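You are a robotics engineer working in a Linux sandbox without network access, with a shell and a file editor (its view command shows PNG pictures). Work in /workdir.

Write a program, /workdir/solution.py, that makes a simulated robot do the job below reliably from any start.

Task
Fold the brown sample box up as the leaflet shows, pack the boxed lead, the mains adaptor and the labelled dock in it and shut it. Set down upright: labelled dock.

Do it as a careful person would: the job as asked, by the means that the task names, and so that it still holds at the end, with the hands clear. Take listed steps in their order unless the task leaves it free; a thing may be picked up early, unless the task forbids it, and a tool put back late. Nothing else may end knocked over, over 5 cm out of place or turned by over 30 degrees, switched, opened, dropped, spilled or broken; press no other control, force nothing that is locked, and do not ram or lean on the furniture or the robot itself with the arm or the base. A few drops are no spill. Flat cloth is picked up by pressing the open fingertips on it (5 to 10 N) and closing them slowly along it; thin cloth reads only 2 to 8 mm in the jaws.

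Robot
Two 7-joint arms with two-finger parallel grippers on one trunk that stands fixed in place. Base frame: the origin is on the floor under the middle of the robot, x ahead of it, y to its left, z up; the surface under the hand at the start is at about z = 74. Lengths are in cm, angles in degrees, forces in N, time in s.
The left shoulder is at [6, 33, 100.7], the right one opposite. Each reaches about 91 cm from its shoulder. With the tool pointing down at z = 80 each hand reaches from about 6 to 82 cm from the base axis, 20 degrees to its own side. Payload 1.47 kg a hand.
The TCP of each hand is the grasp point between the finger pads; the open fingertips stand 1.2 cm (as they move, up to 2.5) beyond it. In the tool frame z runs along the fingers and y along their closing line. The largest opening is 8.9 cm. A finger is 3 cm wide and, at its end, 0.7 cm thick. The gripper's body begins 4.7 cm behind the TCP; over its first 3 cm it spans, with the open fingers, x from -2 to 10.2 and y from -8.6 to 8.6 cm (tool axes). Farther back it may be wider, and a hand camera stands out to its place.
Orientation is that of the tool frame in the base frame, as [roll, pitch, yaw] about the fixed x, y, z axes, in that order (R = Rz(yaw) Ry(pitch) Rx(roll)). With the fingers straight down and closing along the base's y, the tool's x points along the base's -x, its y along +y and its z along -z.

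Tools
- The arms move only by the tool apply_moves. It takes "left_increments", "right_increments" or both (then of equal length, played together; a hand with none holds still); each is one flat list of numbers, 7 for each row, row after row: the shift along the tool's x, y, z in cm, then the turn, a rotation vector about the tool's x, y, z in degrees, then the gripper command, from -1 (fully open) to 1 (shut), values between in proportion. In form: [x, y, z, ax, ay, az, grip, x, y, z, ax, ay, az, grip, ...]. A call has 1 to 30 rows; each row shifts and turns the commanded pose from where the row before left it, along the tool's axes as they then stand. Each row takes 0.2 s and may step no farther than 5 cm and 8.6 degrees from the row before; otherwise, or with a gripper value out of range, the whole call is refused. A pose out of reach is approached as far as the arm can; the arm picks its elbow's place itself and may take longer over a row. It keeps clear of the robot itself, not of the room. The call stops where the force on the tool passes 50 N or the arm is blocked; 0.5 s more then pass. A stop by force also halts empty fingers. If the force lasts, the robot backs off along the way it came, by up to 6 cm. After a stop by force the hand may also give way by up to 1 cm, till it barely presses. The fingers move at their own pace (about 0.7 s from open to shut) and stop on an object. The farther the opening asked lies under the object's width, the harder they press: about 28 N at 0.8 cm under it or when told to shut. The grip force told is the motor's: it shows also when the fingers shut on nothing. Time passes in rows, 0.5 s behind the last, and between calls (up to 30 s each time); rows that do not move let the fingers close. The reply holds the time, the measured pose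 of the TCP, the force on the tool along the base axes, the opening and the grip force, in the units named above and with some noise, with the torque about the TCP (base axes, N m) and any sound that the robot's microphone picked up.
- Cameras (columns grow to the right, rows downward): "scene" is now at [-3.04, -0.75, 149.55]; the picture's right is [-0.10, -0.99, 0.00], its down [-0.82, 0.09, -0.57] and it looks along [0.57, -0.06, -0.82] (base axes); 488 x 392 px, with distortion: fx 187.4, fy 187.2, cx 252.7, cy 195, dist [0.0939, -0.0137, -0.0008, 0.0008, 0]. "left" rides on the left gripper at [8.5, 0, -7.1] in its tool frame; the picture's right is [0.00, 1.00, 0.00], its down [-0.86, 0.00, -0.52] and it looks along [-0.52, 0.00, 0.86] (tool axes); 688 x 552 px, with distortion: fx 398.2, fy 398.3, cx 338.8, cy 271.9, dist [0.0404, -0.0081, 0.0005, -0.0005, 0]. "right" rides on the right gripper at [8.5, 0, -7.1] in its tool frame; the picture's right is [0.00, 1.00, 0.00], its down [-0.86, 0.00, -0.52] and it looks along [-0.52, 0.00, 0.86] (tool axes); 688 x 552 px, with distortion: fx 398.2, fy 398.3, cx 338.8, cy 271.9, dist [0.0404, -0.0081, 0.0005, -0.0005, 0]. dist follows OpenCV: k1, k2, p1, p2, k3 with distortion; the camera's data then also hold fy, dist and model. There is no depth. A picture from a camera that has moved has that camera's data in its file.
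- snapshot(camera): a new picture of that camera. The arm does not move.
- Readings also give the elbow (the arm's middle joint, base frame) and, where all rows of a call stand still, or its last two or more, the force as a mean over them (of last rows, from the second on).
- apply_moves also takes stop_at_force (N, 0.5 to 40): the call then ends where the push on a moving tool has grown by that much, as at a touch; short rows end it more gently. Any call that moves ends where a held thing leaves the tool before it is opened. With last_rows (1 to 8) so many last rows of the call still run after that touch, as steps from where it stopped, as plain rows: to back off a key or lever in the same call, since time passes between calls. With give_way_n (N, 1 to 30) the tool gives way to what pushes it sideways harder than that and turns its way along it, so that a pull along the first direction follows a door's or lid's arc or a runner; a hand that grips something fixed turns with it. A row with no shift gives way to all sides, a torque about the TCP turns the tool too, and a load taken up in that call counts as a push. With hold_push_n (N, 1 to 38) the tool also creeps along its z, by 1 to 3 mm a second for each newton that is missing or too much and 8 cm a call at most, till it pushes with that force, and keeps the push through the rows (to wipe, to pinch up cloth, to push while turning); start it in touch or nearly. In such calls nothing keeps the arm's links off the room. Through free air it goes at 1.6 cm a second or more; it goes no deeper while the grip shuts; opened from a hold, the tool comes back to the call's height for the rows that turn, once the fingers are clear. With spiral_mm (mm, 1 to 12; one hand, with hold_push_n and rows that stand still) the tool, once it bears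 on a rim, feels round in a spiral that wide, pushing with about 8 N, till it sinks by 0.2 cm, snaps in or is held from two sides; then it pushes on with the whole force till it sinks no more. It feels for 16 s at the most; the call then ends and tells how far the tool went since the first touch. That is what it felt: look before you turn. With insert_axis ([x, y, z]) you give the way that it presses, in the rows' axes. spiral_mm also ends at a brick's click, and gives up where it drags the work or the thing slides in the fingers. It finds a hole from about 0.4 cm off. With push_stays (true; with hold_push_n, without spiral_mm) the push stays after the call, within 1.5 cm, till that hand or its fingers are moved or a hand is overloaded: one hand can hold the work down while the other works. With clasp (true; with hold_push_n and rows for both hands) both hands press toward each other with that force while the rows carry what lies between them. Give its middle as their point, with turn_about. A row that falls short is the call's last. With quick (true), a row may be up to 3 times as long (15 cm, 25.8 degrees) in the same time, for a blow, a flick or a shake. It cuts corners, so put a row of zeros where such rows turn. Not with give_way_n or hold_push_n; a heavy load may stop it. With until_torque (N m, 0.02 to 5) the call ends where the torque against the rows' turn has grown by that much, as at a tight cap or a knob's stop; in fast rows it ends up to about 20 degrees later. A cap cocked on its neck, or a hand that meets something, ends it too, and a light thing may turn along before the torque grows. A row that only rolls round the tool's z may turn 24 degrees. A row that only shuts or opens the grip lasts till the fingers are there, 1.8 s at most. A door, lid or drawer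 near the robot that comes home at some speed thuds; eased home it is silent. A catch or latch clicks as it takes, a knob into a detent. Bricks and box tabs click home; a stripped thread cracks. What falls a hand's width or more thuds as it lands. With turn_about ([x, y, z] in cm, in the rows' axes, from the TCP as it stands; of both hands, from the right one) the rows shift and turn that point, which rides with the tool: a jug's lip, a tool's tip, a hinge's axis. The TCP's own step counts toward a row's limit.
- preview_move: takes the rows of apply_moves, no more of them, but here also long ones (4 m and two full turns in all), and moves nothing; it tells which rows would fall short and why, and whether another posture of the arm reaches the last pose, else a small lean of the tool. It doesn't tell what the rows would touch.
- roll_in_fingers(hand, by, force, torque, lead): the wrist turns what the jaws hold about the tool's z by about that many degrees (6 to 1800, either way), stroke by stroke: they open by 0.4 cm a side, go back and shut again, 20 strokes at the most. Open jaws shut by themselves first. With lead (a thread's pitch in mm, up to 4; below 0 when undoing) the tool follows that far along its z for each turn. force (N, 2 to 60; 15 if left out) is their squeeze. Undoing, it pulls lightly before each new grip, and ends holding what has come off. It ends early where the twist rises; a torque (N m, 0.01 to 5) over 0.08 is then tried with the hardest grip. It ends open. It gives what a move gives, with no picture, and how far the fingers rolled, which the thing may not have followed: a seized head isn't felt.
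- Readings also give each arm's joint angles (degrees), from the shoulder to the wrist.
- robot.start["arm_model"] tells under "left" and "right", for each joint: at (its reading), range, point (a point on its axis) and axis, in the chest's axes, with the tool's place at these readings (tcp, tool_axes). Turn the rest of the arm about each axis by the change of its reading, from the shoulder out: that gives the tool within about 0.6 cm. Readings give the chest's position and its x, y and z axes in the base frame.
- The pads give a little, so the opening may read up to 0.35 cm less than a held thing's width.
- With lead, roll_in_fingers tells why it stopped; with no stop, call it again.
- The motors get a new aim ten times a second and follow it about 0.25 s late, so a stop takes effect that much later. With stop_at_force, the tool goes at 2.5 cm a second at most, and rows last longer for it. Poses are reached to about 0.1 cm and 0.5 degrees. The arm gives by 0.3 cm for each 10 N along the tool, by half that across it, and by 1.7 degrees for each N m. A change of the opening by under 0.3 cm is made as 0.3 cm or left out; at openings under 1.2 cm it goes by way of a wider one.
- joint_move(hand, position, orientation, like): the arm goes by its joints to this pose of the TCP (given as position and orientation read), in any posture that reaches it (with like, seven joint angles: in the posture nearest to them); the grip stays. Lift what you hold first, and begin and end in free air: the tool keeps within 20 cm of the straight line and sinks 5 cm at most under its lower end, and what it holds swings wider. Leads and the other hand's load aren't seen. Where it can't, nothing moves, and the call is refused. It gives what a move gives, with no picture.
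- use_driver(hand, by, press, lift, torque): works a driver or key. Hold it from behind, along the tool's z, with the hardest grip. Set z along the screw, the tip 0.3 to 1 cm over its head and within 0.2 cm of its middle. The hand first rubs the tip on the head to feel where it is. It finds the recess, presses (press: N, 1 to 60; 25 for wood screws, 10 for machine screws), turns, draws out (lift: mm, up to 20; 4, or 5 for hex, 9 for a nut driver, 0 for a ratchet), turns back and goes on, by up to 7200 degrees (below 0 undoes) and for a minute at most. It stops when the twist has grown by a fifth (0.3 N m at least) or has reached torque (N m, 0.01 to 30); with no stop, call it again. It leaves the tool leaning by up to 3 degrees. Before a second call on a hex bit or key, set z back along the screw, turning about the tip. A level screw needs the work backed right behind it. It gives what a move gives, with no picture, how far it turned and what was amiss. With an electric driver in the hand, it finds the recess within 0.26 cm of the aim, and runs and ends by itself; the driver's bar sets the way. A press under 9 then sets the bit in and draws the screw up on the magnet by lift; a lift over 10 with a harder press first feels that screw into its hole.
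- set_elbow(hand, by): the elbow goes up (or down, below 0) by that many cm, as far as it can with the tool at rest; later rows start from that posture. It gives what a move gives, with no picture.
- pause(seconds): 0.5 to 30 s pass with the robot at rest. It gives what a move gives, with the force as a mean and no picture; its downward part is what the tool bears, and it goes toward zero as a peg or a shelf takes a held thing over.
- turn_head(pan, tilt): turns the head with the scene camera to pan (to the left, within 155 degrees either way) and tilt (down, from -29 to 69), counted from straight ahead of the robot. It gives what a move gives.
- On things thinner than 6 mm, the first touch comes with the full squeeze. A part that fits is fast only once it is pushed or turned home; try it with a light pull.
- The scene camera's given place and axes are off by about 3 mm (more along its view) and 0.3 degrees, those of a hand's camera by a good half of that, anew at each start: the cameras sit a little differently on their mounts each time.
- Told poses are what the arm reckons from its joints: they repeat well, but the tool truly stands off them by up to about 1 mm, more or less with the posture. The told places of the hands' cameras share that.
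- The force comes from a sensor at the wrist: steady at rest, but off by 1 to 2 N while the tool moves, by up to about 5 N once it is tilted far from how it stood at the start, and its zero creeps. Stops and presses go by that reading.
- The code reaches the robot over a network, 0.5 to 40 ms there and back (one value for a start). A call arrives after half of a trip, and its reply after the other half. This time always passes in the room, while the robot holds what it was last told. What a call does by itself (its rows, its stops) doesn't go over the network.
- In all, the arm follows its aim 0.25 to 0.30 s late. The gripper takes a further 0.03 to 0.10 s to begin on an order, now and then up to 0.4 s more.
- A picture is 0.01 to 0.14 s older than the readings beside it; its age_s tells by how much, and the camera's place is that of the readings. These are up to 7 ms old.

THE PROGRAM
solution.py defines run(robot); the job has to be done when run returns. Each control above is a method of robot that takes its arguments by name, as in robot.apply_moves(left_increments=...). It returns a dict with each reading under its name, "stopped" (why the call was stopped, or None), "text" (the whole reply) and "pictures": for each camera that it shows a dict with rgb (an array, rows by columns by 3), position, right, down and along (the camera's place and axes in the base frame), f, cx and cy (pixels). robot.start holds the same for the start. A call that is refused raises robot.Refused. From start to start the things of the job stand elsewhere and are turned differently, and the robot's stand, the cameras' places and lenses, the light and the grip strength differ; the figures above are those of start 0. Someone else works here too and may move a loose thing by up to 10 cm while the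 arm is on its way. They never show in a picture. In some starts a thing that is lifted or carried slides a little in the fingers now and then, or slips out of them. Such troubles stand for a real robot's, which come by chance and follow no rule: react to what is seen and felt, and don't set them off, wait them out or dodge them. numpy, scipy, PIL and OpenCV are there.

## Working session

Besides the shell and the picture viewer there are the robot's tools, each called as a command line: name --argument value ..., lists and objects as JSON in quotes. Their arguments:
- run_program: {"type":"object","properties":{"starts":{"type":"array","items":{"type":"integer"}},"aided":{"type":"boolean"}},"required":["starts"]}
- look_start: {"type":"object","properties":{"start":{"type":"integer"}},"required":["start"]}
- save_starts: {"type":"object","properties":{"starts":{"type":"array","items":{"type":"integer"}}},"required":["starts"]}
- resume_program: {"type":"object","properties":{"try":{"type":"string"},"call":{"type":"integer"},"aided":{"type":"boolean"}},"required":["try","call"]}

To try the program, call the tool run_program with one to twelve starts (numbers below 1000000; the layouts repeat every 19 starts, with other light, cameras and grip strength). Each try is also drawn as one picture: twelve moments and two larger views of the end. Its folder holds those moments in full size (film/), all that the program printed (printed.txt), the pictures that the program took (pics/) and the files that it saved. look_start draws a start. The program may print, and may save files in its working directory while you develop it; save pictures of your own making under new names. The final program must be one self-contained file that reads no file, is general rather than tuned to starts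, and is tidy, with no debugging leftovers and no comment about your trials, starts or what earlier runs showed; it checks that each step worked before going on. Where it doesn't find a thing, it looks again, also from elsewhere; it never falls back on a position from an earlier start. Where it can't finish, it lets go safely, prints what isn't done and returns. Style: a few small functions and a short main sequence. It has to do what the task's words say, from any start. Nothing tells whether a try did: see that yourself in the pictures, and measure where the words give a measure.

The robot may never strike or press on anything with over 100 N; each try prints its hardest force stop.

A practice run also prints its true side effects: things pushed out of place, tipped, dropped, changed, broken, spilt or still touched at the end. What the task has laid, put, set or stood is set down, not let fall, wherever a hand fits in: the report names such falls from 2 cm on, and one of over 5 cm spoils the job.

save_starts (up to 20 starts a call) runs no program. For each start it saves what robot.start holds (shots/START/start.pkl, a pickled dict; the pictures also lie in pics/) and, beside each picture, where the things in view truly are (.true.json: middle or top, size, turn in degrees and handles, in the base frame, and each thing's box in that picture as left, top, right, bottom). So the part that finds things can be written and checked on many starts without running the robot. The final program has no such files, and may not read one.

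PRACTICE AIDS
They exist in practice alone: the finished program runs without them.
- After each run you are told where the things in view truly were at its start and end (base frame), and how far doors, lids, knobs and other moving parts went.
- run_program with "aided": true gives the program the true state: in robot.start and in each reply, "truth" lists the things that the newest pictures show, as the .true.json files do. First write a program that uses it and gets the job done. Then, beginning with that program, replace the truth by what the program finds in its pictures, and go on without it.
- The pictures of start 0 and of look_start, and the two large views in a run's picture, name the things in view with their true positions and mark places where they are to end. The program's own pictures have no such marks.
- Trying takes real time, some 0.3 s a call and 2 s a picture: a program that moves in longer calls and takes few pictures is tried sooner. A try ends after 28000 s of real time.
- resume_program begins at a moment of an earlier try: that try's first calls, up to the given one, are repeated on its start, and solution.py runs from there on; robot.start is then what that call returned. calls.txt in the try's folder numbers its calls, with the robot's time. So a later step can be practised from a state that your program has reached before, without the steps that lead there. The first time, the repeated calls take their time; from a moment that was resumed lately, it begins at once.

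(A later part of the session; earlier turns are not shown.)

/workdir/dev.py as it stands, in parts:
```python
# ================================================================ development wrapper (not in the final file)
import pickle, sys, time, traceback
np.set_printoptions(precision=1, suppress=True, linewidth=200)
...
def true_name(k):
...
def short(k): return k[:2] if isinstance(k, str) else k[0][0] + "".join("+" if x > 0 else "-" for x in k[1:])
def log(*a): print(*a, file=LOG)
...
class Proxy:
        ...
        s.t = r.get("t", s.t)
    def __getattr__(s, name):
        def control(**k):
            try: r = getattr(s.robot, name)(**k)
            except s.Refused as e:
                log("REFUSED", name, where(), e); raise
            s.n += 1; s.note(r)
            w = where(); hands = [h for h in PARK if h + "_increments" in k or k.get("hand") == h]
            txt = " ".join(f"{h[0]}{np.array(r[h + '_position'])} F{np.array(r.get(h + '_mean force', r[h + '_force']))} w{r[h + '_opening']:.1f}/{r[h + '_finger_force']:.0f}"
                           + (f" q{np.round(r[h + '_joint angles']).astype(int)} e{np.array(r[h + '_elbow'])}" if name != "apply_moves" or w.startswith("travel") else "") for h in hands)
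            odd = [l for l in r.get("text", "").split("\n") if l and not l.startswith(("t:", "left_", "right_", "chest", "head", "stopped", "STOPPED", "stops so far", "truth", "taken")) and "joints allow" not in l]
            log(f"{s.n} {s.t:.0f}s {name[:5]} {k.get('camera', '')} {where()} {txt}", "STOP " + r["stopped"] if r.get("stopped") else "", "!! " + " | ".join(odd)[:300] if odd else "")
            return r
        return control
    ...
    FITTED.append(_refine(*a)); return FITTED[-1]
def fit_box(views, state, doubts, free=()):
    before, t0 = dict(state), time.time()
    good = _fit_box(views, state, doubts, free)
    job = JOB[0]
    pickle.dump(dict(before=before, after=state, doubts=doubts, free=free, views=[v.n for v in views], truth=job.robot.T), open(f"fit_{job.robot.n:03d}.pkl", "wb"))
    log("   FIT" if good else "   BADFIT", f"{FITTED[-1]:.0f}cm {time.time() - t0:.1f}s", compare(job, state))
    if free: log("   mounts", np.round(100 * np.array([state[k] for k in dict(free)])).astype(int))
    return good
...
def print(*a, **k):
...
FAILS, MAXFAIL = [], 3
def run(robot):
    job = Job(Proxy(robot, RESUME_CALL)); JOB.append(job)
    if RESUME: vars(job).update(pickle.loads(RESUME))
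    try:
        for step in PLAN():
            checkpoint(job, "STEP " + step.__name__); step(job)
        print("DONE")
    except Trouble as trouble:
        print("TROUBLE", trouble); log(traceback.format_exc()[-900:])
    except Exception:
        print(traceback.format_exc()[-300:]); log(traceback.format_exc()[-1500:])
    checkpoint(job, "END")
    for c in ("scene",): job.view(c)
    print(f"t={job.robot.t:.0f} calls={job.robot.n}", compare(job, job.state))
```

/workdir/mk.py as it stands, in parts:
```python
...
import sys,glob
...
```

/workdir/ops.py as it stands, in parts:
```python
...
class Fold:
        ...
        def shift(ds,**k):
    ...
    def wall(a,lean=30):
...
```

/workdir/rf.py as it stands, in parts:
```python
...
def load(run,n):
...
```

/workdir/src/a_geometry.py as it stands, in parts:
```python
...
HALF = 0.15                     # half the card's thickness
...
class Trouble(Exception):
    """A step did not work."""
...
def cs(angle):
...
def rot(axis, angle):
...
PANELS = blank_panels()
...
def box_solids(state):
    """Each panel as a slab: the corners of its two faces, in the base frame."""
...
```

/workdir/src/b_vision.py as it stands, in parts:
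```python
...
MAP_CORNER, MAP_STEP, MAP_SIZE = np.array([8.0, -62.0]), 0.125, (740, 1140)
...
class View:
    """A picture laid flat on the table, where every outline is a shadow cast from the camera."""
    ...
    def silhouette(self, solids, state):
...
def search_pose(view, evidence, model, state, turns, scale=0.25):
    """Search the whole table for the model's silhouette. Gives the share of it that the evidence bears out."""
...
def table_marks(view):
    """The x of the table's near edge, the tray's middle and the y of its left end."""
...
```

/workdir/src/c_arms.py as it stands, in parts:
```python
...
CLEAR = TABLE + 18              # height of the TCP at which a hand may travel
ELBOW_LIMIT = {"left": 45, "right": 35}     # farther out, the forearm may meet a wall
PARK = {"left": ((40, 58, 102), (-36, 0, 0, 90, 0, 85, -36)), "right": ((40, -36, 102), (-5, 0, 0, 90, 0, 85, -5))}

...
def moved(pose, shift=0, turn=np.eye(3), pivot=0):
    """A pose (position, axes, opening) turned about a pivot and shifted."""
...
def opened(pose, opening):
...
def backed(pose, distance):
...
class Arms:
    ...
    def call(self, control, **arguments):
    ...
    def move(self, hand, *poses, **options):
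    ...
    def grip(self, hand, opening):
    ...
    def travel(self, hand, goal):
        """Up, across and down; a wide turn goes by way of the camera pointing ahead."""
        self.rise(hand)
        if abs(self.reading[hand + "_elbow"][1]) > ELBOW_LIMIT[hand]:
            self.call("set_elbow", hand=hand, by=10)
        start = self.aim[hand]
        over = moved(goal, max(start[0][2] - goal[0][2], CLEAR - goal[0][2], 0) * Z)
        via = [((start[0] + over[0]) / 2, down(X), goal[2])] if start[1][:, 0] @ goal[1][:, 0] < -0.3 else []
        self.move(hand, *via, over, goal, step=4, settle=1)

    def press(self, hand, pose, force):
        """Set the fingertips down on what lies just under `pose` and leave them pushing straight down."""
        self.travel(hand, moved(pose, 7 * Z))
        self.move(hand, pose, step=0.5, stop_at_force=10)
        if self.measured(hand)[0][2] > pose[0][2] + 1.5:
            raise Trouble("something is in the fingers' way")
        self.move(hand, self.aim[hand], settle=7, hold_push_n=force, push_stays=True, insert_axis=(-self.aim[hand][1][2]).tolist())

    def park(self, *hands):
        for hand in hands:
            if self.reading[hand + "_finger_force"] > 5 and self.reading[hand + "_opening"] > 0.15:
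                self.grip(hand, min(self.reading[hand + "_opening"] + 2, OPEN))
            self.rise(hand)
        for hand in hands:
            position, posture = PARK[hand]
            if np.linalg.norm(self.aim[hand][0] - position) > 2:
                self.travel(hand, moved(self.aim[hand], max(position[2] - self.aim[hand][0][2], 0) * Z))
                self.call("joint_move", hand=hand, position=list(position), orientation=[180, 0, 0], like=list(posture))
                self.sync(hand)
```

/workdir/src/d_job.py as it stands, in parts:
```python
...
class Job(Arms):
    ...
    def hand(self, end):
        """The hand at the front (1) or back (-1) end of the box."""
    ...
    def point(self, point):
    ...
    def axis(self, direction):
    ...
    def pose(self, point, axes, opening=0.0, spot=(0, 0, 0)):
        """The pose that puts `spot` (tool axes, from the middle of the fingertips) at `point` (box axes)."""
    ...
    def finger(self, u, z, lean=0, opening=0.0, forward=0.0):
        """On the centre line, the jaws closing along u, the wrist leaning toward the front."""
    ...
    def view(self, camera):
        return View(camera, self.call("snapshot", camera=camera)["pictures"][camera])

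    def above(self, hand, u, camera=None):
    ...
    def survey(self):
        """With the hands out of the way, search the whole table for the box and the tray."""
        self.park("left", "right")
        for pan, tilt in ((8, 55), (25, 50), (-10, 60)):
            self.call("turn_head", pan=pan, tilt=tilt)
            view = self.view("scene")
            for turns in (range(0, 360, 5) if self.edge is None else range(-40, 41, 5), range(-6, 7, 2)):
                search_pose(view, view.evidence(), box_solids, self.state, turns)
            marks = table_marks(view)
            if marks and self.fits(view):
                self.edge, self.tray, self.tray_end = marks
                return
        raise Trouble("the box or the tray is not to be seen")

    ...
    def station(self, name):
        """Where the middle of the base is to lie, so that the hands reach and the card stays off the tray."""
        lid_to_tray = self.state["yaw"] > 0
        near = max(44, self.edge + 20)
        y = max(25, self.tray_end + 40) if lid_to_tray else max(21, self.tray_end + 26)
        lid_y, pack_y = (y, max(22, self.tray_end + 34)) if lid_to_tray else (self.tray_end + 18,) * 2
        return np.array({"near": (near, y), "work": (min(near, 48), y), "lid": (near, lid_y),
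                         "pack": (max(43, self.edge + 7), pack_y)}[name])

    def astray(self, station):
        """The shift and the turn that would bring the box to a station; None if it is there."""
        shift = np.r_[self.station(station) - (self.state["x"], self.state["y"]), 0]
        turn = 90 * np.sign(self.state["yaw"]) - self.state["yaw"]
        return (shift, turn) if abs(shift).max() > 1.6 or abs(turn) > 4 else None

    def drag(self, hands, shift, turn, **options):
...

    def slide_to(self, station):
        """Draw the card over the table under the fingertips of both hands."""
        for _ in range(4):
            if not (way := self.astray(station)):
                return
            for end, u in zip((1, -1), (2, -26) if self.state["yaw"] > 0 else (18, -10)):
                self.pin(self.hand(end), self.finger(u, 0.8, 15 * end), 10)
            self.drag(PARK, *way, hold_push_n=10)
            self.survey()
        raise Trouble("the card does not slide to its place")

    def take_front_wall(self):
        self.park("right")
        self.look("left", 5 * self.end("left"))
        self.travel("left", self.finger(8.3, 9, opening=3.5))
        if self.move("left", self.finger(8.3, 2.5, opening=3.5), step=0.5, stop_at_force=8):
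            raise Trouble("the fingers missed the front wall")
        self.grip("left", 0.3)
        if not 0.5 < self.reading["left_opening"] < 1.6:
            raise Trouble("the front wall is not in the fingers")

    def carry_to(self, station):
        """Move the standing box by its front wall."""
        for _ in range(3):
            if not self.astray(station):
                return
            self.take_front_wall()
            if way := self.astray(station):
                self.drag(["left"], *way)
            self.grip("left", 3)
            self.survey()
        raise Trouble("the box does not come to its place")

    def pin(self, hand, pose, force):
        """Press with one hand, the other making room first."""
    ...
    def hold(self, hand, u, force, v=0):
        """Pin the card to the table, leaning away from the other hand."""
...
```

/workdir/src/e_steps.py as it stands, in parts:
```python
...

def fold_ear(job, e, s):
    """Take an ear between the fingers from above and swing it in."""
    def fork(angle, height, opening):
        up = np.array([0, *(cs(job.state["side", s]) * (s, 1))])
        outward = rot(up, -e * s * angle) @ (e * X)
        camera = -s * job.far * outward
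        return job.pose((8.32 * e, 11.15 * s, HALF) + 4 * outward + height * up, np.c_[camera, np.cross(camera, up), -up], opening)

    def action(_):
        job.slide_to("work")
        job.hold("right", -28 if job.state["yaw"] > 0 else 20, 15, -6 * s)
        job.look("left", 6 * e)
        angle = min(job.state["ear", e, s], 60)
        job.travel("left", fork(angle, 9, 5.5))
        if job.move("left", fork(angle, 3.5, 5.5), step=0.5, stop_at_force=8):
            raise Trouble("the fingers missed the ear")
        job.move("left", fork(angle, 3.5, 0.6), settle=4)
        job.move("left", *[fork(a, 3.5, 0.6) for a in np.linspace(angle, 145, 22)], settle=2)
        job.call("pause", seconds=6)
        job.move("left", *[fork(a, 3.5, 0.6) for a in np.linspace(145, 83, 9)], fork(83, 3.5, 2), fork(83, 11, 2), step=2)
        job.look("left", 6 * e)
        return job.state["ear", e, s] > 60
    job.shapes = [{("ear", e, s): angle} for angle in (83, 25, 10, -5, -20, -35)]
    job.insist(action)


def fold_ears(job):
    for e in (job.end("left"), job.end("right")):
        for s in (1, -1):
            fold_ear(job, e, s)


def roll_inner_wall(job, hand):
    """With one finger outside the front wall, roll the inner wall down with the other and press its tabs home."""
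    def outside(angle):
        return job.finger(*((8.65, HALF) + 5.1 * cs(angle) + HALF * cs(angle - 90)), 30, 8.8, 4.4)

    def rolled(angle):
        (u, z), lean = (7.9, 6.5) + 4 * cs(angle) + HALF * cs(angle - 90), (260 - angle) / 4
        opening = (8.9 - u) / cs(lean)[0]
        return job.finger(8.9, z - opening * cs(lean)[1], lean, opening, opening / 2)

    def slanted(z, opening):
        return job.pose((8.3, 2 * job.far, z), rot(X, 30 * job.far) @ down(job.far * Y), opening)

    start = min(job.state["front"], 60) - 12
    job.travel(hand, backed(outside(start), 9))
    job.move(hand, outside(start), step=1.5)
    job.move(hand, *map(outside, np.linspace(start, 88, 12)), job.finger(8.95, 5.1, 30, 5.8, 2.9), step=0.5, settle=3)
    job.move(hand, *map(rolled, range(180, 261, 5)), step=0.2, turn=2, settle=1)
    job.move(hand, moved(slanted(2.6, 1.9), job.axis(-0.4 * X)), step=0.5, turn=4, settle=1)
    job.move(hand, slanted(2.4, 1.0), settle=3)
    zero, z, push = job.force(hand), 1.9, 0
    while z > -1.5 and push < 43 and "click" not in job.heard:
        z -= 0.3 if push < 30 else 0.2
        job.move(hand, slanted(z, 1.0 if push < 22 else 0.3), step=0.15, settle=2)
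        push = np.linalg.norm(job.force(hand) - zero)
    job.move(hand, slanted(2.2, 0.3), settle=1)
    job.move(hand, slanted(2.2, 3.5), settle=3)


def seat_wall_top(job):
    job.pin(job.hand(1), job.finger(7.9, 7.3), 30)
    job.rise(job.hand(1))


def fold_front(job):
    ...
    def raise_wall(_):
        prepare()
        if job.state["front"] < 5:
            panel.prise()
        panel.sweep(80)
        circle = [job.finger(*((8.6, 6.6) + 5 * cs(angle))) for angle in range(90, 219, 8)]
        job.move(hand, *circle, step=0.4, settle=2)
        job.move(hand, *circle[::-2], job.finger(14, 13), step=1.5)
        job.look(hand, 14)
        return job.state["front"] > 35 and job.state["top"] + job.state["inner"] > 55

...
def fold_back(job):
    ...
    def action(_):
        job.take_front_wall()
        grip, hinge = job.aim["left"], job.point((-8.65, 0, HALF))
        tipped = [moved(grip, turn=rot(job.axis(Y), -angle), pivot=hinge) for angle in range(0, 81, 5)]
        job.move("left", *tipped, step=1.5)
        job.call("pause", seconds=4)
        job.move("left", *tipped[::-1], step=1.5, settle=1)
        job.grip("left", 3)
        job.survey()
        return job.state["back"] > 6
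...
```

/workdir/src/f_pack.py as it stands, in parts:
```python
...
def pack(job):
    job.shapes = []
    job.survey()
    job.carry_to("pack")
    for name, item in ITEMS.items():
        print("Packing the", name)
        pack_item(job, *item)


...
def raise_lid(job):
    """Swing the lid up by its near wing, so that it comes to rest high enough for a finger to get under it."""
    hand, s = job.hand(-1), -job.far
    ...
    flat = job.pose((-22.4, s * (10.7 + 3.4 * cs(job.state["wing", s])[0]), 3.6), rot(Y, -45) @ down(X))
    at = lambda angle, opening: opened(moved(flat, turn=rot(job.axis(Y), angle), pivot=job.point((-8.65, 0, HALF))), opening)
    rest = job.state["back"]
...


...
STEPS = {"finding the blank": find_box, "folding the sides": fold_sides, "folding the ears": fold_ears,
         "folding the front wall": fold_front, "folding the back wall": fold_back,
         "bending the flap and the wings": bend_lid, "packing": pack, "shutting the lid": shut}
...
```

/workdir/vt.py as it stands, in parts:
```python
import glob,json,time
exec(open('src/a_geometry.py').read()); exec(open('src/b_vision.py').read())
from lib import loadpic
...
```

```bash
cd /workdir && python3 - <<'EOF'
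import json,glob
for s in range(19):
    T={t['name']:t for f in('scene','left','right') for t in json.load(open(f'shots/{s}/pics/000_{f}.true.json'))['things']}
    if 'box leaflet' in T: print(s,T['box leaflet'])
def sub(p,*pairs):
    s=open(p).read()
    for a,b in pairs:
        assert s.count(a)==1,(p,a,s.count(a)); s=s.replace(a,b)
    open(p,'w').write(s)
open('sub.py','w').write('''def sub(p,*pairs):
    s=open(p).read()
    for a,b in pairs:
        assert s.count(a)==1,(p,a,s.count(a)); s=s.replace(a,b)
    open(p,'w').write(s)
''')
sub('src/c_arms.py',
('''ELBOW_LIMIT = {"left": 45, "right": 35}     # farther out, the forearm may meet a wall
''',''),
('''        if abs(self.reading[hand + "_elbow"][1]) > ELBOW_LIMIT[hand]:
            self.call("set_elbow", hand=hand, by=10)
''',''),
('"right": ((40, -36, 102), (-5, 0, 0, 90, 0, 85, -5))','"right": ((54, -31, 102), (2, 3, 0, 105, 0, 70, 2))'),
('''                self.travel(hand, moved(self.aim[hand], max(position[2] - self.aim[hand][0][2], 0) * Z))
''','''                if self.aim[hand][0][2] < position[2] - 6:
                    self.move(hand, moved(self.aim[hand], (position[2] - self.aim[hand][0][2]) * Z))
'''),
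('settle=7, hold_push_n=force','settle=7 + 8 * (force > 30), hold_push_n=force'))
sub('src/d_job.py',
('''        return View(camera, self.call("snapshot", camera=camera)["pictures"][camera])
''','''        view = View(camera, self.call("snapshot", camera=camera)["pictures"][camera])
        view.mask["card"][:, :int(((self.edge or 9) - MAP_CORNER[0]) / MAP_STEP)] = 0
        return view
'''),
('''            for turns in (range(0, 360, 5) if self.edge is None else range(-40, 41, 5), range(-6, 7, 2)):
                search_pose(view, view.evidence(), box_solids, self.state, turns)
            marks = table_marks(view)
''','''            self.state = search_box(view, self.state, self.postures, range(0, 360, 5) if self.edge is None else range(-40, 41, 5))
            marks = table_marks(view)
'''),
('near = max(44, self.edge + 20)','near = max(43.5, self.edge + 21.5)'),
('"work": (min(near, 48), y)','"work": (min(near, 53), y)'),
('''    def astray(self, station):''','''    def astray(self, station, slack=1):'''),
('''if abs(shift).max() > 1.6 or abs(turn) > 4 else None''','''if max(abs(shift[0]) / 1.4, abs(shift[1]) / 2, abs(turn) / 4) > slack else None'''),
('''    def slide_to(self, station):
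        """Draw the card over the table under the fingertips of both hands."""
        for _ in range(4):
            if not (way := self.astray(station)):
                return
            for end, u in zip((1, -1), (2, -26) if self.state["yaw"] > 0 else (18, -10)):
                self.pin(self.hand(end), self.finger(u, 0.8, 15 * end), 10)
            self.drag(PARK, *way, hold_push_n=10)
''','''    def slide_to(self, station, slack=1):
        """Draw the card over the table, a fingertip on each of its ends."""
        for _ in range(4):
            if not (way := self.astray(station, slack)):
                return
            for end, places in ((1, (19, 12, -2) if self.state["front"] < 5 else (-2,)), (-1, (-34, -29, -24, -19))):
                u = next((u for u in places if self.point((u, 0, 0))[0] > self.edge + 4), places[-1])
                self.pin(self.hand(end), self.finger(u, 0.8, 15 * end), 12)
            self.drag(PARK, *way, hold_push_n=12)
'''),
('''        self.travel("left", self.finger(8.3, 9, opening=3.5))
        if self.move("left", self.finger(8.3, 2.5, opening=3.5), step=0.5, stop_at_force=8):
            raise Trouble("the fingers missed the front wall")
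        self.grip("left", 0.3)
        if not 0.5 < self.reading["left_opening"] < 1.6:
            raise Trouble("the front wall is not in the fingers")
''','''        grip, tilt = self.finger(8.3, 2.5, opening=3.5), self.state["base"]
        self.travel("left", backed(self.tipped(grip, tilt), 6.5))
        if self.move("left", self.tipped(grip, tilt), step=0.5, stop_at_force=8):
            raise Trouble("the fingers missed the front wall")
        self.grip("left", 0.3)
        if not 0.5 < self.reading["left_opening"] < 1.6:
            raise Trouble("the front wall is not in the fingers")
        self.move("left", *[self.tipped(opened(grip, 0.3), angle) for angle in np.linspace(tilt, 0, 5)], step=1.5)
        self.state["base"] = 0
'''),
('''    def take_front_wall(self):
''','''    def tipped(self, pose, angle):
        """A pose turned about the crease of the back wall, as the base rises."""
        return moved(pose, turn=rot(self.axis(Y), -angle), pivot=self.point((-8.65, 0, HALF)))

    def take_front_wall(self):
        """Pinch the double front wall with the left hand and set the base flat."""
'''),
('''    def carry_to(self, station):
        """Move the standing box by its front wall."""
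        for _ in range(3):
            if not self.astray(station):
''','''    def carry_to(self, station, flat=False):
        """Move the standing box by its front wall."""
        for _ in range(3):
            if not self.astray(station) and not (flat and self.state["base"] > 2):
'''))
sub('src/b_vision.py',
('''def fit_box(''','''def search_box(view, state, postures, turns):
    """The place and the posture in which the box best matches a view."""
    def search(posture):
        found = {**state, **posture}
        search_pose(view, evidence, box_solids, found, turns)
        return search_pose(view, evidence, box_solids, found, range(-6, 7, 2)) * view.silhouette(box_solids(found), found).sum(), found
    evidence = view.evidence()
    return max(map(search, postures or [{}]), key=lambda result: result[0])[1]


def fit_box('''))
sub('src/e_steps.py',
('''        up = np.array([0, *(cs(job.state["side", s]) * (s, 1))])
        outward = rot(up, -e * s * angle) @ (e * X)
        camera = -s * job.far * outward
        return job.pose((8.32 * e, 11.15 * s, HALF) + 4 * outward + height * up, np.c_[camera, np.cross(camera, up), -up], opening)
''','''        """The farther the swing, the more the fingers lean in, or the ear would lever its side wall out."""
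        swing = np.clip((angle - 40) / 80, 0, 1)
        up, lean = (np.array([0, *(cs(job.state["side", s] * (1 - swing) + end * swing) * (s, 1))]) for end in (90, 97))
        tip = (8.32 * e, 11.15 * s, HALF) + 4 * rot(up, -e * s * angle) @ (e * X) + height * up
        camera = -s * job.far * rot(lean, -e * s * angle) @ (e * X)
        return job.pose(tip, np.c_[camera, np.cross(camera, lean), -lean], opening)
'''),
('def fold_ear(job, e, s):','def fold_ear(job, e, s, station):'),
('''        job.slide_to("work")
        job.hold("right", -28''','''        job.slide_to(station, 1.5)
        job.hold("right", -28'''),
('''    for e in (job.end("left"), job.end("right")):
        for s in (1, -1):
            fold_ear(job, e, s)
''','''    for s, station in ((job.far, "work"), (-job.far, "near")):
        for e in (job.end("left"), job.end("right")):
            fold_ear(job, e, s, station)
'''),
('''    job.move(hand, *map(rolled, range(180, 261, 5)), step=0.2, turn=2, settle=1)
''','''    jammed = job.move(hand, *map(rolled, range(180, 261, 5)), step=0.2, turn=2, settle=1, stop_at_force=18)
    if jammed or job.reading[hand + "_opening"] > 3:
        raise Trouble("the inner wall catches on the ears")
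'''),
('''slanted(z, 1.0 if push < 22 else 0.3), step=0.15, settle=2)''','''slanted(z, 1.0 if push < 18 else PINCH if push < 40 else 0.3), step=0.15, settle=2 + DWELL * (push > 30))'''),
('''job.finger(7.9, 7.3), 30)''','''job.finger(7.9, 7.3), 36)'''),
('''        job.slide_to("work")
        job.hold(job.hand(-1), -4, 24)''','''        job.slide_to("near", 3)
        job.hold(job.hand(-1), -4, 24)'''),
('''        job.move(hand, *circle, step=0.4, settle=2)
        job.move(hand, *circle[::-2], job.finger(14, 13), step=1.5)
''','''        job.move(hand, *circle, step=0.4, settle=2, stop_at_force=20)
        reached = np.argmin([np.linalg.norm(pose[0] - job.aim[hand][0]) for pose in circle])
        job.move(hand, *circle[reached::-2], job.finger(14, 13), step=1.5)
'''),
('''        grip, hinge = job.aim["left"], job.point((-8.65, 0, HALF))
        tipped = [moved(grip, turn=rot(job.axis(Y), -angle), pivot=hinge) for angle in range(0, 81, 5)]
''','''        tipped = [job.tipped(job.aim["left"], angle) for angle in range(0, 81, 5)]
'''))
sub('src/f_pack.py',('job.carry_to("pack")','job.carry_to("pack", flat=True)'),
('''opened(moved(flat, turn=rot(job.axis(Y), angle), pivot=job.point((-8.65, 0, HALF))), opening)''','''opened(job.tipped(flat, -angle), opening)'''))
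sub('dev.py',
('''"STOP " + r["stopped"] if''','''s.changes(), "STOP " + r["stopped"] if'''),
('''    def __getattr__(s, name):''','''    def changes(s):
        out, seen = [], s.__dict__.setdefault("seen", {})
        for k in PANELS:
            t = s.T.get(true_name(k), {}).get("now")
            if t is not None and abs(t - seen.get(k, 0)) >= 1: seen[k] = t; out.append(f"{short(k)}={t:.0f}")
        for k, t in s.T.items():
            if "now" not in t and "centre" in t:
                p = np.array([*t["centre"], t.get("yaw", 0), t.get("tilt", 0)])
                if k not in seen: seen[k] = p
                if max(abs(p - seen[k]) / (0.4, 0.4, 0.4, 3, 3)) > 1: seen[k] = p; out.append(f"{k.split()[-1]}{p}")
        return "{" + " ".join(out) + "}" if out else ""
    def __getattr__(s, name):'''),
('import pickle, sys, time, traceback','import os, pickle, sys, time, traceback'),
('''def run(robot):
''','''def run(robot):
    log(os.getcwd(), sys.argv, [k for k in robot.start if "left" not in k and "right" not in k])
'''))
EOF
cat > extra.py <<'EOF'
_m = re.search(r"start(\d+)", os.getcwd()); START = int(_m[1]) if _m else -1
PINCH, DWELL = (0.7, 0.3)[START % 2], (12, 0)[START // 2 % 2]
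def shirt(job):
    job.survey()
    job.robot.snapshot(camera="scene")
    job.above("left", -25, X)
    job.pin("left", job.finger(-4, 0.8, -15), 15)
    job.view("scene")
    for i in range(4):
        job.drag(["left"], np.array([-1.2, -3.5, 0]), 0, hold_push_n=15)
    job.survey()
    job.above("left", -30, X)
def plan():
    return [shirt] if START in (6, 9) else list(STEPS.values())
EOF
sed -i 's/^VERB=0/VERB=0; PINCH,DWELL=0.7,0/' dry.py; python3 dry.py 10 11 0 8 | cut -c1-150; python3 mk.py 'plan()'
```

```text
4 {'name': 'box leaflet', 'centre': [77.3, 12.2, 87.3], 'size': [42.0, 19.3, 26.5], 'yaw': -90.0, 'tilt': 0, 'foot_top_z': [74.0, 100.5], 'box': [549, 291, 699, 522]}
9 {'name': 'box leaflet', 'centre': [79.5, 22.5, 87.3], 'size': [42.0, 19.3, 26.5], 'yaw': -94.0, 'tilt': 0, 'foot_top_z': [74.0, 100.5], 'box': [409, 365, 700, 560]}
10 t=1071 calls=424 pics=82 [('The box is folded, packed and shut.',)]
     l:travel<press<pin<slide_to<find_box 5.1 [ 69.  59. 102.] [-29.  50.   8.  38.   4. 102. -42.]
     l:press<pin<slide_to<find_box 0.4 [69. 59. 82.] [-28.  71.   7.  28.   4.  91. -45.]
     r:travel<above<find_box 1.2 [ 62.   7. 102.] [ 35.  47.   2.  41.  -1.  91. 126.]
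     r:travel<above<look<prepare<raise_wall<fold_front 0.6 [ 62.   7. 100.] [ 36.  62.  -4.  16.   3. 102. 125.]
     r:travel<prise<raise_wall<fold_front 46.3 [61. -2. 84.] [ 29. 106.  -0.  -3.   0. 140.  34.]
     r:prise<raise_wall<fold_front 50.7 [61. -2. 78.] [ 29. 117.  -0.  -3.   0. 140.  34.]
     r:rise<travel<sweep<raise_wall<fold_front 0.9 [62.  4. 92.] [ 32.  72.   2.  10.   2. 107.  28.]
     r:travel<sweep<raise_wall<fold_front 50.7 [62. -2. 78.] [ 29. 118.   0.  -3.  -0. 140.  29.]
     r:sweep<raise_wall<fold_front 48.2 [62. -0. 80.] [ 31. 116.   0.  -3.  -0. 138.  30.]
     r:raise_wall<fold_front 2.9 [62. 17. 84.] [42. 66.  0. 37. -0. 77. 42.]
     r:travel<above<look<raise_wall<fold_front 0.7 [ 62.   7. 100.] [ 37.  61.  -6.  16.   5. 102. 125.]
     r:travel<roll_inner_wall<roll<fold_front 61.8 [62.  7. 88.] [ 33. 117.  15.  -3.  23. 142.  45.]
     r:roll_inner_wall<roll<fold_front 61.1 [62. 13. 79.] [ 38. 118. -16.  -3. -11. 132.  41.]
     r:rise<travel<above<look<roll<fold_front 53.6 [62. 13. 89.] [ 43. 110.  -8.  -3. -18. 130.  34.]
     r:travel<above<look<roll<fold_front 11.3 [62. 13. 95.] [ 45.  86.  -3.  -3. -15.  99.  72.]
     r:travel<press<pin<seat_wall_top<fold_front 3.9 [ 62.  13. 100.] [38. 51.  5. 38. -4. 90. 42.]
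     r:press<pin<seat_wall_top<fold_front 1.1 [62. 13. 89.] [40. 71.  1. 18. -1. 90. 40.]
     r:rise<seat_wall_top<fold_front 2.0 [62. 13. 92.] [40. 62.  0. 29. -0. 88. 40.]
     r:park<take_front_wall<fold_back 4.9 [ 62.  13. 102.] [40. 54.  0. 29. -0. 95. 40.]
     l:park<survey<carry_to<pin<bend<bend_lid 1.0 [ 62.  -6. 102.] [ 35.  60.   0.  16.  -0. 103.  35.]
     r:park<take_front_wall<carry_to<pin<bend<bend_lid 0.5 [ 61.  18. 102.] [36. 58.  3. 28. 17. 79. 36.]
11 t=1049 calls=409 pics=79 [('The box is folded, packed and shut.',)]
     l:travel<press<pin<slide_to<find_box 0.9 [72. 43. 91.] [-15.  60.   9.  33.   2.  98. -48.]
     r:park<pin<seat_wall_top<fold_front 0.7 [ 62.  21. 102.] [ 37.  66.   6.  16.  17.  80. 128.]
     r:rise<travel<sight<pack_item<pack 43.3 [43. 19. 87.] [ 55. 109.   0.  -3.  -0. 138. -36.]
     r:travel<sight<pack_item<pack 35.7 [43. 19. 93.] [ 54.  99.   0.  -3.  -0. 136. -36.]
     r:travel<sight<locate<pack_item<pack 56.4 [ 65. -30. 102.] [  4. 100.  -0.  -3.  -3. 156.   0.]
     r:pick<pack_item<pack 53.3 [ 65. -30.  80.] [  3. 118.   1.  -3.  -1. 149.   2.]
     r:grip<pick<pack_item<pack 50.8 [ 65. -30.  77.] [  3. 118.   1.  -3.  -1. 146.   2.]
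     r:pack_item<pack 51.0 [ 58. -12.  88.] [ 23. 112.   0.  -3.   0. 156.  -7.]
     r:set_down<pack_item<pack 50.4 [43. 19. 77.] [ 55. 118.   0.  -3.  -0. 139. -36.]
     r:grip<set_down<pack_item<pack 49.9 [43. 19. 77.] [ 55. 118.   0.  -3.  -0. 138. -36.]
     r:travel<above<look<raise_lid<shut 43.3 [ 47.   0. 100.] [ 38.  96.  -1.  -3.   4. 160. 131.]
     r:travel<raise_lid<shut 74.4 [ 36.  -6. 100.] [ 45. 118.  22.  -3.  20. 178. -32.]
     r:raise_lid<shut 69.9 [36. -4. 87.] [ 50. 118.  28.  -3.  27. 171. -37.]
     r:grip<raise_lid<shut 68.2 [36. -1. 82.] [ 52. 118.  23.  -3.  26. 166. -36.]
0 t=972 calls=384 pics=77 [('The box is folded, packed and shut.',)]
8 t=969 calls=383 pics=77 [('The box is folded, packed and shut.',)]
     l:prise<bend<fold_sides 4.5 [24. 28. 77.] [ 10. -32.  12. 181.  14.  27. 103.]
     l:travel<sweep<fold<bend<fold_sides 4.2 [24. 28. 78.] [ 10. -37.  11. 181.  12.  33.  98.]
```

```bash
cd /workdir && ls && wc -l src/*.py && cat src/a_geometry.py
```

```text
dev.py
devlib.py
dry.py
exp.py
extra.py
k1.py
k2.py
k3.py
kin.py
kt.py
lib.py
mk.py
mk.sh
old_solution_040.py
ops.py
pics
rf.py
runs
shots
solution.py
src
start0
sub.py
summ.py
t1.py
t2.py
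t3.py
t4.py
t5.py
t6.py
t7.py
t8.py
t9.py
v.png
vt.py
   99 src/a_geometry.py
  209 src/b_vision.py
  136 src/c_arms.py
  229 src/d_job.py
  175 src/e_steps.py
  168 src/f_pack.py
 1016 total
"""Fold a flat mailer box, pack a lead, an adaptor and a dock in it and shut it.

Lengths are in cm, angles in degrees, forces in N. Box axes: the origin lies on the table
under the middle of the base, u points to the front wall, v along it and z up.
"""
import contextlib
import re

import cv2
import numpy as np
from scipy.spatial.transform import Rotation

TABLE = 74.0
X, Y, Z = np.eye(3)
HALF = 0.15                     # half the card's thickness
FLOOR = 0.35                    # height of the floors of the tray and of the box
# name: (colour, (foot, top, height), place in the box as u and the distance beyond its middle)
ITEMS = {"boxed lead": ("teal", ((7.8, 4.6), (7.8, 4.6), 2.0), (0.0, 3.9)),
         "mains adaptor": ("white", ((4.4, 3.7), (4.4, 3.7), 2.6), (3.5, -4.0)),
         "labelled dock": ("black", ((6.6, 4.4), (6.2, 3.4), 4.8), (-3.2, -4.0))}


class Trouble(Exception):
    """A step did not work."""


# ---------------------------------------------------------------- geometry

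def cs(angle):
    return np.array([np.cos(np.radians(angle)), np.sin(np.radians(angle))])


def rot(axis, angle):
    return Rotation.from_rotvec(np.multiply(axis, angle), degrees=True).as_matrix()


def down(camera):
    """Tool axes with the fingers straight down and the hand camera toward `camera`."""
    return np.c_[camera, np.cross(camera, Z), -Z]


def wrap(angle):
    return (angle + 180) % 360 - 180


def mirrored(half):
    return half + [(u, -v) for u, v in half[::-1]]


def blank_panels():
    """name: (parent, point on its crease, outward direction, outline), all as the card lies flat."""
    panels = {
        "base": (None, (-8.65, 0), X, mirrored([(-8.65, 11.15), (8.65, 11.15)])),
        "front": ("base", (8.65, 0), X, mirrored([(8.65, 11.3), (14.95, 11.3)])),
        "top": ("front", (14.95, 0), X, mirrored([(14.95, 10.9), (15.68, 10.9)])),
        "inner": ("top", (15.68, 0), X, mirrored([(15.68, 10.9), (21.8, 10.6), (21.8, 7.7), (22.05, 7.6),
                                                  (22.05, 4.6), (21.8, 4.5)])),
        "back": ("base", (-8.65, 0), -X, mirrored([(-8.65, 11.2), (-14.95, 11.2)])),
        "lid": ("back", (-14.95, 0), -X, mirrored([(-14.95, 10.7), (-31.26, 10.7)])),
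        "flap": ("lid", (-31.26, 0), -X, mirrored([(-31.26, 10.2), (-36.7, 9.1)])),
    }
    wing = [(0.7, 0), (0.95, 1.15), (1.65, 2.3), (3.0, 3.4), (6.7, 5.55), (13.55, 5.55), (15.6, 0)]
    ear = [(8.32, 11.45), (14.3, 11.45), (14.3, 16.25), (12.35, 17.3), (8.32, 17.3)]
    for s in (1, -1):
        side = [(-8.32, 11.15), (8.32, 11.15), (8.32, 17.5), (-8.32, 17.5)]
        panels["side", s] = ("base", (0, s * 11.15), s * Y, [(u, s * v) for u, v in side])
        panels["wing", s] = ("lid", (0, s * 10.7), s * Y, [(-14.95 - a, s * (10.7 + d)) for a, d in wing])
        for e in (1, -1):
            panels["ear", e, s] = (("side", s), (e * 8.32, 0), e * X, [(e * u, s * v) for u, v in ear])
    return panels


PANELS = blank_panels()


def placed(state):
    """The origin and the axes of the thing that `state` describes."""
    return np.array([state["x"], state["y"], TABLE]), rot(Z, state["yaw"])


def box_solids(state):
    """Each panel as a slab: the corners of its two faces, in the base frame."""
    frames, solids = {None: placed(state)}, []
    for name, (parent, crease, outward, outline) in PANELS.items():
        origin, axes = frames[parent]
        pivot, bend = np.array([*crease, HALF]), rot(np.cross(outward, Z), state[name])
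        origin, axes = frames[name] = origin + axes @ (pivot - bend @ pivot), axes @ bend
        solids.append(origin + np.array([[(u, v, z) for u, v in outline] for z in (0, 2 * HALF)]) @ axes.T)
    return solids



def item_solids(state):
    """An item as one block, from the length and width of its foot and top and its height."""
    origin, axes = placed(state)
    foot, top, height = state["size"]
    corners = np.array([(1, 1), (1, -1), (-1, -1), (-1, 1)]) / 2
    faces = [np.c_[corners * foot, [FLOOR] * 4], np.c_[corners * top, [FLOOR + height] * 4]]
    return [origin + np.array(faces) @ axes.T]
```

```bash
cd /workdir && cat src/b_vision.py
```

```text
# ---------------------------------------------------------------- vision

MAP_CORNER, MAP_STEP, MAP_SIZE = np.array([8.0, -62.0]), 0.125, (740, 1140)
MOUNT_ERROR = {"scene": (0.3,) * 3 + (0.3,) * 3, "left": (0.2,) * 3 + (0.2,) * 3, "right": (0.2,) * 3 + (0.2,) * 3}


def colour_classes(rgb, mat_pixels):
    """Masks by colour, judged against the blue mat so that light and colour cast drop out."""
    r, g, b = np.log(rgb + 4).transpose(2, 0, 1)
    mat_r, mat_g, mat_b = np.log(np.median(mat_pixels, axis=0) + 4)
    warm, green = r - b - (mat_r - mat_b), g - (r + b) / 2 - (mat_g - (mat_r + mat_b) / 2)
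    level = np.log(rgb.max(2) + 4) - mat_b
    return {"mat": warm < 0.35,
            "card": (warm > 1.08) & (warm < 1.8) & (abs(green + 0.04) < 0.15),
            "yellow": (warm > 1.0) & (green > 0.1),
            "teal": (warm < 0.75) & (cv2.GaussianBlur(green + 0.17 * warm, (0, 0), 1.5) > 0.035),
            "white": (abs(warm - 0.87) < 0.25) & (level > -0.25),
            "black": (warm > 0.45) & (level < -0.6)}


def filled(mask, gap):
    """The mask without specks, hairlines and holes."""
    disc = lambda size: cv2.getStructuringElement(cv2.MORPH_ELLIPSE, (size, size))
    return cv2.morphologyEx(cv2.morphologyEx(mask, cv2.MORPH_OPEN, disc(5)), cv2.MORPH_CLOSE, disc(gap))


class View:
    """A picture laid flat on the table, where every outline is a shadow cast from the camera."""

    def __init__(self, camera, picture):
        self.camera, self.eye = camera, np.array(picture["position"], float)
        self.axes = np.array([picture[k] for k in ("right", "down", "along")], float)
        self.f = picture["f"]
        lens = np.array([[self.f, 0, picture["cx"]], [0, picture.get("fy", self.f), picture["cy"]], [0, 0, 1]])
        rgb = np.ascontiguousarray(picture["rgb"], np.float32)
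        rgb = cv2.undistort(cv2.GaussianBlur(rgb, (0, 0), 0.7), lens, np.array(picture.get("dist", [0.0] * 5), float))
        to_camera = self.axes @ np.c_[MAP_STEP * X, MAP_STEP * Y, np.array([*MAP_CORNER, TABLE]) - self.eye]
        self.rgb = cv2.warpPerspective(rgb, lens @ to_camera, MAP_SIZE, flags=cv2.INTER_LINEAR | cv2.WARP_INVERSE_MAP)
        rows, columns = np.ogrid[:MAP_SIZE[1], :MAP_SIZE[0]]
        seen = (to_camera[2, 0] * columns + to_camera[2, 1] * rows + to_camera[2, 2] > 5) & (self.rgb.max(2) > 12)
        blue = rgb[rgb[..., 2] > 1.5 * rgb[..., 0] + 6]
        classes = colour_classes(self.rgb, blue if len(blue) > 200 else [(55, 90, 120)])
        self.mask = {name: (mask & seen).astype(np.float32) for name, mask in classes.items()}
        self.warmth = self.rgb[..., 0] - self.rgb[..., 2]

    def shadow(self, points, state):
        """Map pixels of points, allowing for how the camera really sits on its mount."""
        error = np.array([state[self.camera, i] for i in range(6)]).reshape(2, 3) @ self.axes
        rays = (points - self.eye - error[0]) @ rot(error[1], 1)
        drop = np.maximum(-rays[..., 2:], 1.0)
        return (self.eye[:2] + rays[..., :2] * (self.eye[2] - TABLE) / drop - MAP_CORNER) / MAP_STEP

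    def silhouette(self, solids, state):
        canvas = np.zeros(MAP_SIZE[::-1], np.uint8)
        for solid in solids:
            faces = np.round(16 * self.shadow(solid, state)).astype(np.int32)
            rims = np.stack([faces[0], np.roll(faces[0], 1, 0), np.roll(faces[1], 1, 0), faces[1]], 1)
            for polygon in (*faces, *rims):
                cv2.fillPoly(canvas, [polygon], 1, shift=4)
        return canvas

    def evidence(self):
        return self.mask["card"] - self.mask["mat"]


def sample(image, pixels):
    pixels = pixels.astype(np.float32)
    return cv2.remap(image, pixels[..., 0], pixels[..., 1], cv2.INTER_LINEAR)


def edge_segments(solids):
    return np.concatenate([np.stack([face, np.roll(face, 1, 0)], 1) for solid in solids for face in solid])


def outline_points(view, solids, state):
    """Points on the model's outline: their segment, their place along it, their pixel and the outward normal."""
    segments = edge_segments(solids)
    counts = np.round(np.linalg.norm(segments[:, 1] - segments[:, 0], axis=1) / 0.8).astype(int)
    index = np.repeat(np.arange(len(counts)), counts)
    share = np.concatenate([(np.arange(n) + 0.5) / max(n, 1) for n in counts])[:, None]
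    start, step = segments[index, 0], segments[index, 1] - segments[index, 0]
    pixel = view.shadow(start + share * step, state)
    tangent = view.shadow(start + (share + 0.01) * step, state) - pixel
    normal = tangent[:, ::-1] * (1, -1) / (np.linalg.norm(tangent, axis=1, keepdims=True) + 1e-9)
    cover = sample(view.silhouette(solids, state).astype(np.float32),
                   pixel[:, None] + np.array([-5, -1.2, 1.2, 5])[:, None] * normal[:, None])
    drop = (cover[:, :2] - cover[:, 2:]).sum(1)
    keep = abs(drop) > 1.6
    return index[keep], share[keep], pixel[keep], (normal * np.sign(drop)[:, None])[keep]


def edge_offsets(view, pixel, normal, span):
    """How many pixels along each normal the card gives way to the mat; nan where it doesn't."""
    gap = int(np.ceil(2.2 * (view.eye[2] - TABLE) / view.f / MAP_STEP))
    steps = np.arange(-span - gap - 3, span + gap + 4)
    line = pixel[:, None] + steps[:, None] * normal[:, None]
    card, mat, warmth = (sample(image, line) for image in (view.mask["card"], view.mask["mat"], view.warmth))
    centres, band = np.flatnonzero(abs(steps) <= span), np.arange(gap + 1, gap + 4)
    clear = np.minimum(card[:, centres[:, None] - band].mean(2), mat[:, centres[:, None] + band].mean(2))
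    slope = warmth[:, centres - 1] - warmth[:, centres + 1]
    best = centres[np.argmax((clear > 0.7) * slope, axis=1)]
    rows = np.arange(len(pixel))
    window = warmth[rows[:, None], best[:, None] + np.arange(-gap - 2, gap + 3)]
    inside = (window - window[:, -1:]) / np.maximum(window[:, :1] - window[:, -1:], 1)
    offsets = steps[best] + np.clip(inside, 0, 1).sum(1) - gap - 2.5
    return np.where(clear[rows, best - centres[0]] > 0.7, offsets, np.nan)


def refine(views, state, spread):
    """Fit the entries of `state` named in `spread` to the card's edges. Gives the length of edge that fits."""
    keys, sigma = list(spread), np.array(list(spread.values()), float)
    prior = np.array([state[k] for k in keys])
    for span in (14, 10, 6, 4, 3, 3):
        solids = box_solids(state)
        nudged = [{**state, k: state[k] + 0.02} for k in keys]
        models = [edge_segments(box_solids(s)) for s in nudged]
        slopes, misses, fitted = [np.diag(1 / sigma)], [(prior - [state[k] for k in keys]) / sigma], 0
        for view in views:
            index, share, pixel, normal = outline_points(view, solids, state)
            if not len(index):
                continue
            offset = edge_offsets(view, pixel, normal, span)
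            moved = [view.shadow(m[index, 0] * (1 - share) + m[index, 1] * share, s) for m, s in zip(models, nudged)]
            slope = np.einsum("kij,ij->ik", np.array(moved) - pixel, normal) / 0.02
            distance = np.hypot(np.linalg.norm(pixel * MAP_STEP + MAP_CORNER - view.eye[:2], axis=1), view.eye[2] - TABLE)
            weight = 1 / (1 + (2 * offset / span) ** 2) / (1 + 2 * distance / view.f / MAP_STEP)
            found = ~np.isnan(offset)
            slopes.append((slope * weight[:, None])[found])
            misses.append((offset * weight)[found])
            fitted += 0.8 * np.sum(abs(offset[found]) < 2)
        change = np.linalg.lstsq(np.vstack(slopes), np.concatenate(misses), rcond=None)[0]
        for key, step in zip(keys, change):
            state[key] += step
    return fitted


def search_pose(view, evidence, model, state, turns, scale=0.25):
    """Search the whole table for the model's silhouette. Gives the share of it that the evidence bears out."""
    shrink = lambda image: cv2.resize(image, None, fx=scale, fy=scale, interpolation=cv2.INTER_AREA)
    margin, best = 40, (-np.inf,)
    evidence = cv2.copyMakeBorder(shrink(evidence), *[margin] * 4, cv2.BORDER_CONSTANT)
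    for yaw in state["yaw"] + np.array(turns):
        shape = view.silhouette(model({**state, "yaw": yaw}), state)
        halo = cv2.dilate(shape, np.ones((23, 23), np.uint8))
        left, top, width, height = cv2.boundingRect(halo)
        if min(width, height) < 24:
            return 0
        template = shrink((2 * shape.astype(np.float32) - halo)[top:top + height, left:left + width])
        _, score, _, at = cv2.minMaxLoc(cv2.matchTemplate(evidence, template, cv2.TM_CCORR))
        shift = ((np.array(at) - margin) / scale - (left, top)) * MAP_STEP
        best = max(best, (score / scale ** 2 / shape.sum(), yaw, *shift))
    state.update(x=state["x"] + best[2], y=state["y"] + best[3], yaw=wrap(best[1]))
    return best[0]


def search_box(view, state, postures, turns):
    """The place and the posture in which the box best matches a view."""
    def search(posture):
        found = {**state, **posture}
        search_pose(view, evidence, box_solids, found, turns)
        return search_pose(view, evidence, box_solids, found, range(-6, 7, 2)) * view.silhouette(box_solids(found), found).sum(), found
    evidence = view.evidence()
    return max(map(search, postures or [{}]), key=lambda result: result[0])[1]


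def fit_box(views, state, doubts, free=()):
    """Take the best crease angles of each list in `doubts` (its first where the outline tells nothing) and refine."""
    evidence = [view.evidence() for view in views]

    def score(shape):
        solids = box_solids({**state, **shape})
        return sum(e[v.silhouette(solids, state) > 0].sum() for v, e in zip(views, evidence))
    for shapes in filter(None, doubts):
        state.update(max(shapes, key=lambda shape: score(shape) + 150 * (shape is shapes[0])))
    spread = {"x": 2, "y": 2, "yaw": 5, **{name: 6 for name in PANELS if state[name]}, **dict(free)}
    fitted, missing = refine(views, state, spread), 0
    for view in views:
        _, _, pixel, normal = outline_points(view, box_solids(state), state)
        if len(pixel):
            missing += 0.8 * sample(view.mask["mat"], (pixel - 6 * normal)[None]).sum()
    return fitted > 30 and missing < 0.12 * fitted


def fit_item(view, state):
    _, labels, boxes, _ = cv2.connectedComponentsWithStats(filled(view.mask[state["colour"]], 19).astype(np.uint8))
    evidence = (boxes[:, 4] * MAP_STEP ** 2 < 160)[labels].astype(np.float32)
    search_pose(view, evidence, item_solids, state, range(0, 180, 15))
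    search_pose(view, evidence, item_solids, state, range(0, 180, 9))
    return search_pose(view, evidence, item_solids, state, range(-6, 7, 2), scale=1)


def table_marks(view):
    """The x of the table's near edge, the tray's middle and the y of its left end."""
    mat_columns = np.flatnonzero(view.mask["mat"].mean(0) > 0.25)
    if not len(mat_columns):
        return None
    yellow = view.mask["yellow"][:, mat_columns[0]:mat_columns[0] + int(44 / MAP_STEP)].astype(np.uint8)
    count, _, boxes, middles = cv2.connectedComponentsWithStats(filled(yellow, 45))
    if count < 2 or boxes[1:, 4].max() * MAP_STEP ** 2 < 80:
        return None
    tray = 1 + np.argmax(boxes[1:, 4])
    edge = MAP_CORNER[0] + mat_columns[0] * MAP_STEP
    return edge, middles[tray] * MAP_STEP + (edge, MAP_CORNER[1]), MAP_CORNER[1] + (boxes[tray, 1] + boxes[tray, 3]) * MAP_STEP


def new_state():
    state = dict.fromkeys([*PANELS, *((camera, i) for camera in MOUNT_ERROR for i in range(6))], 0.0)
    return {**state, "x": 50.0, "y": 22.0, "yaw": 0.0}
```

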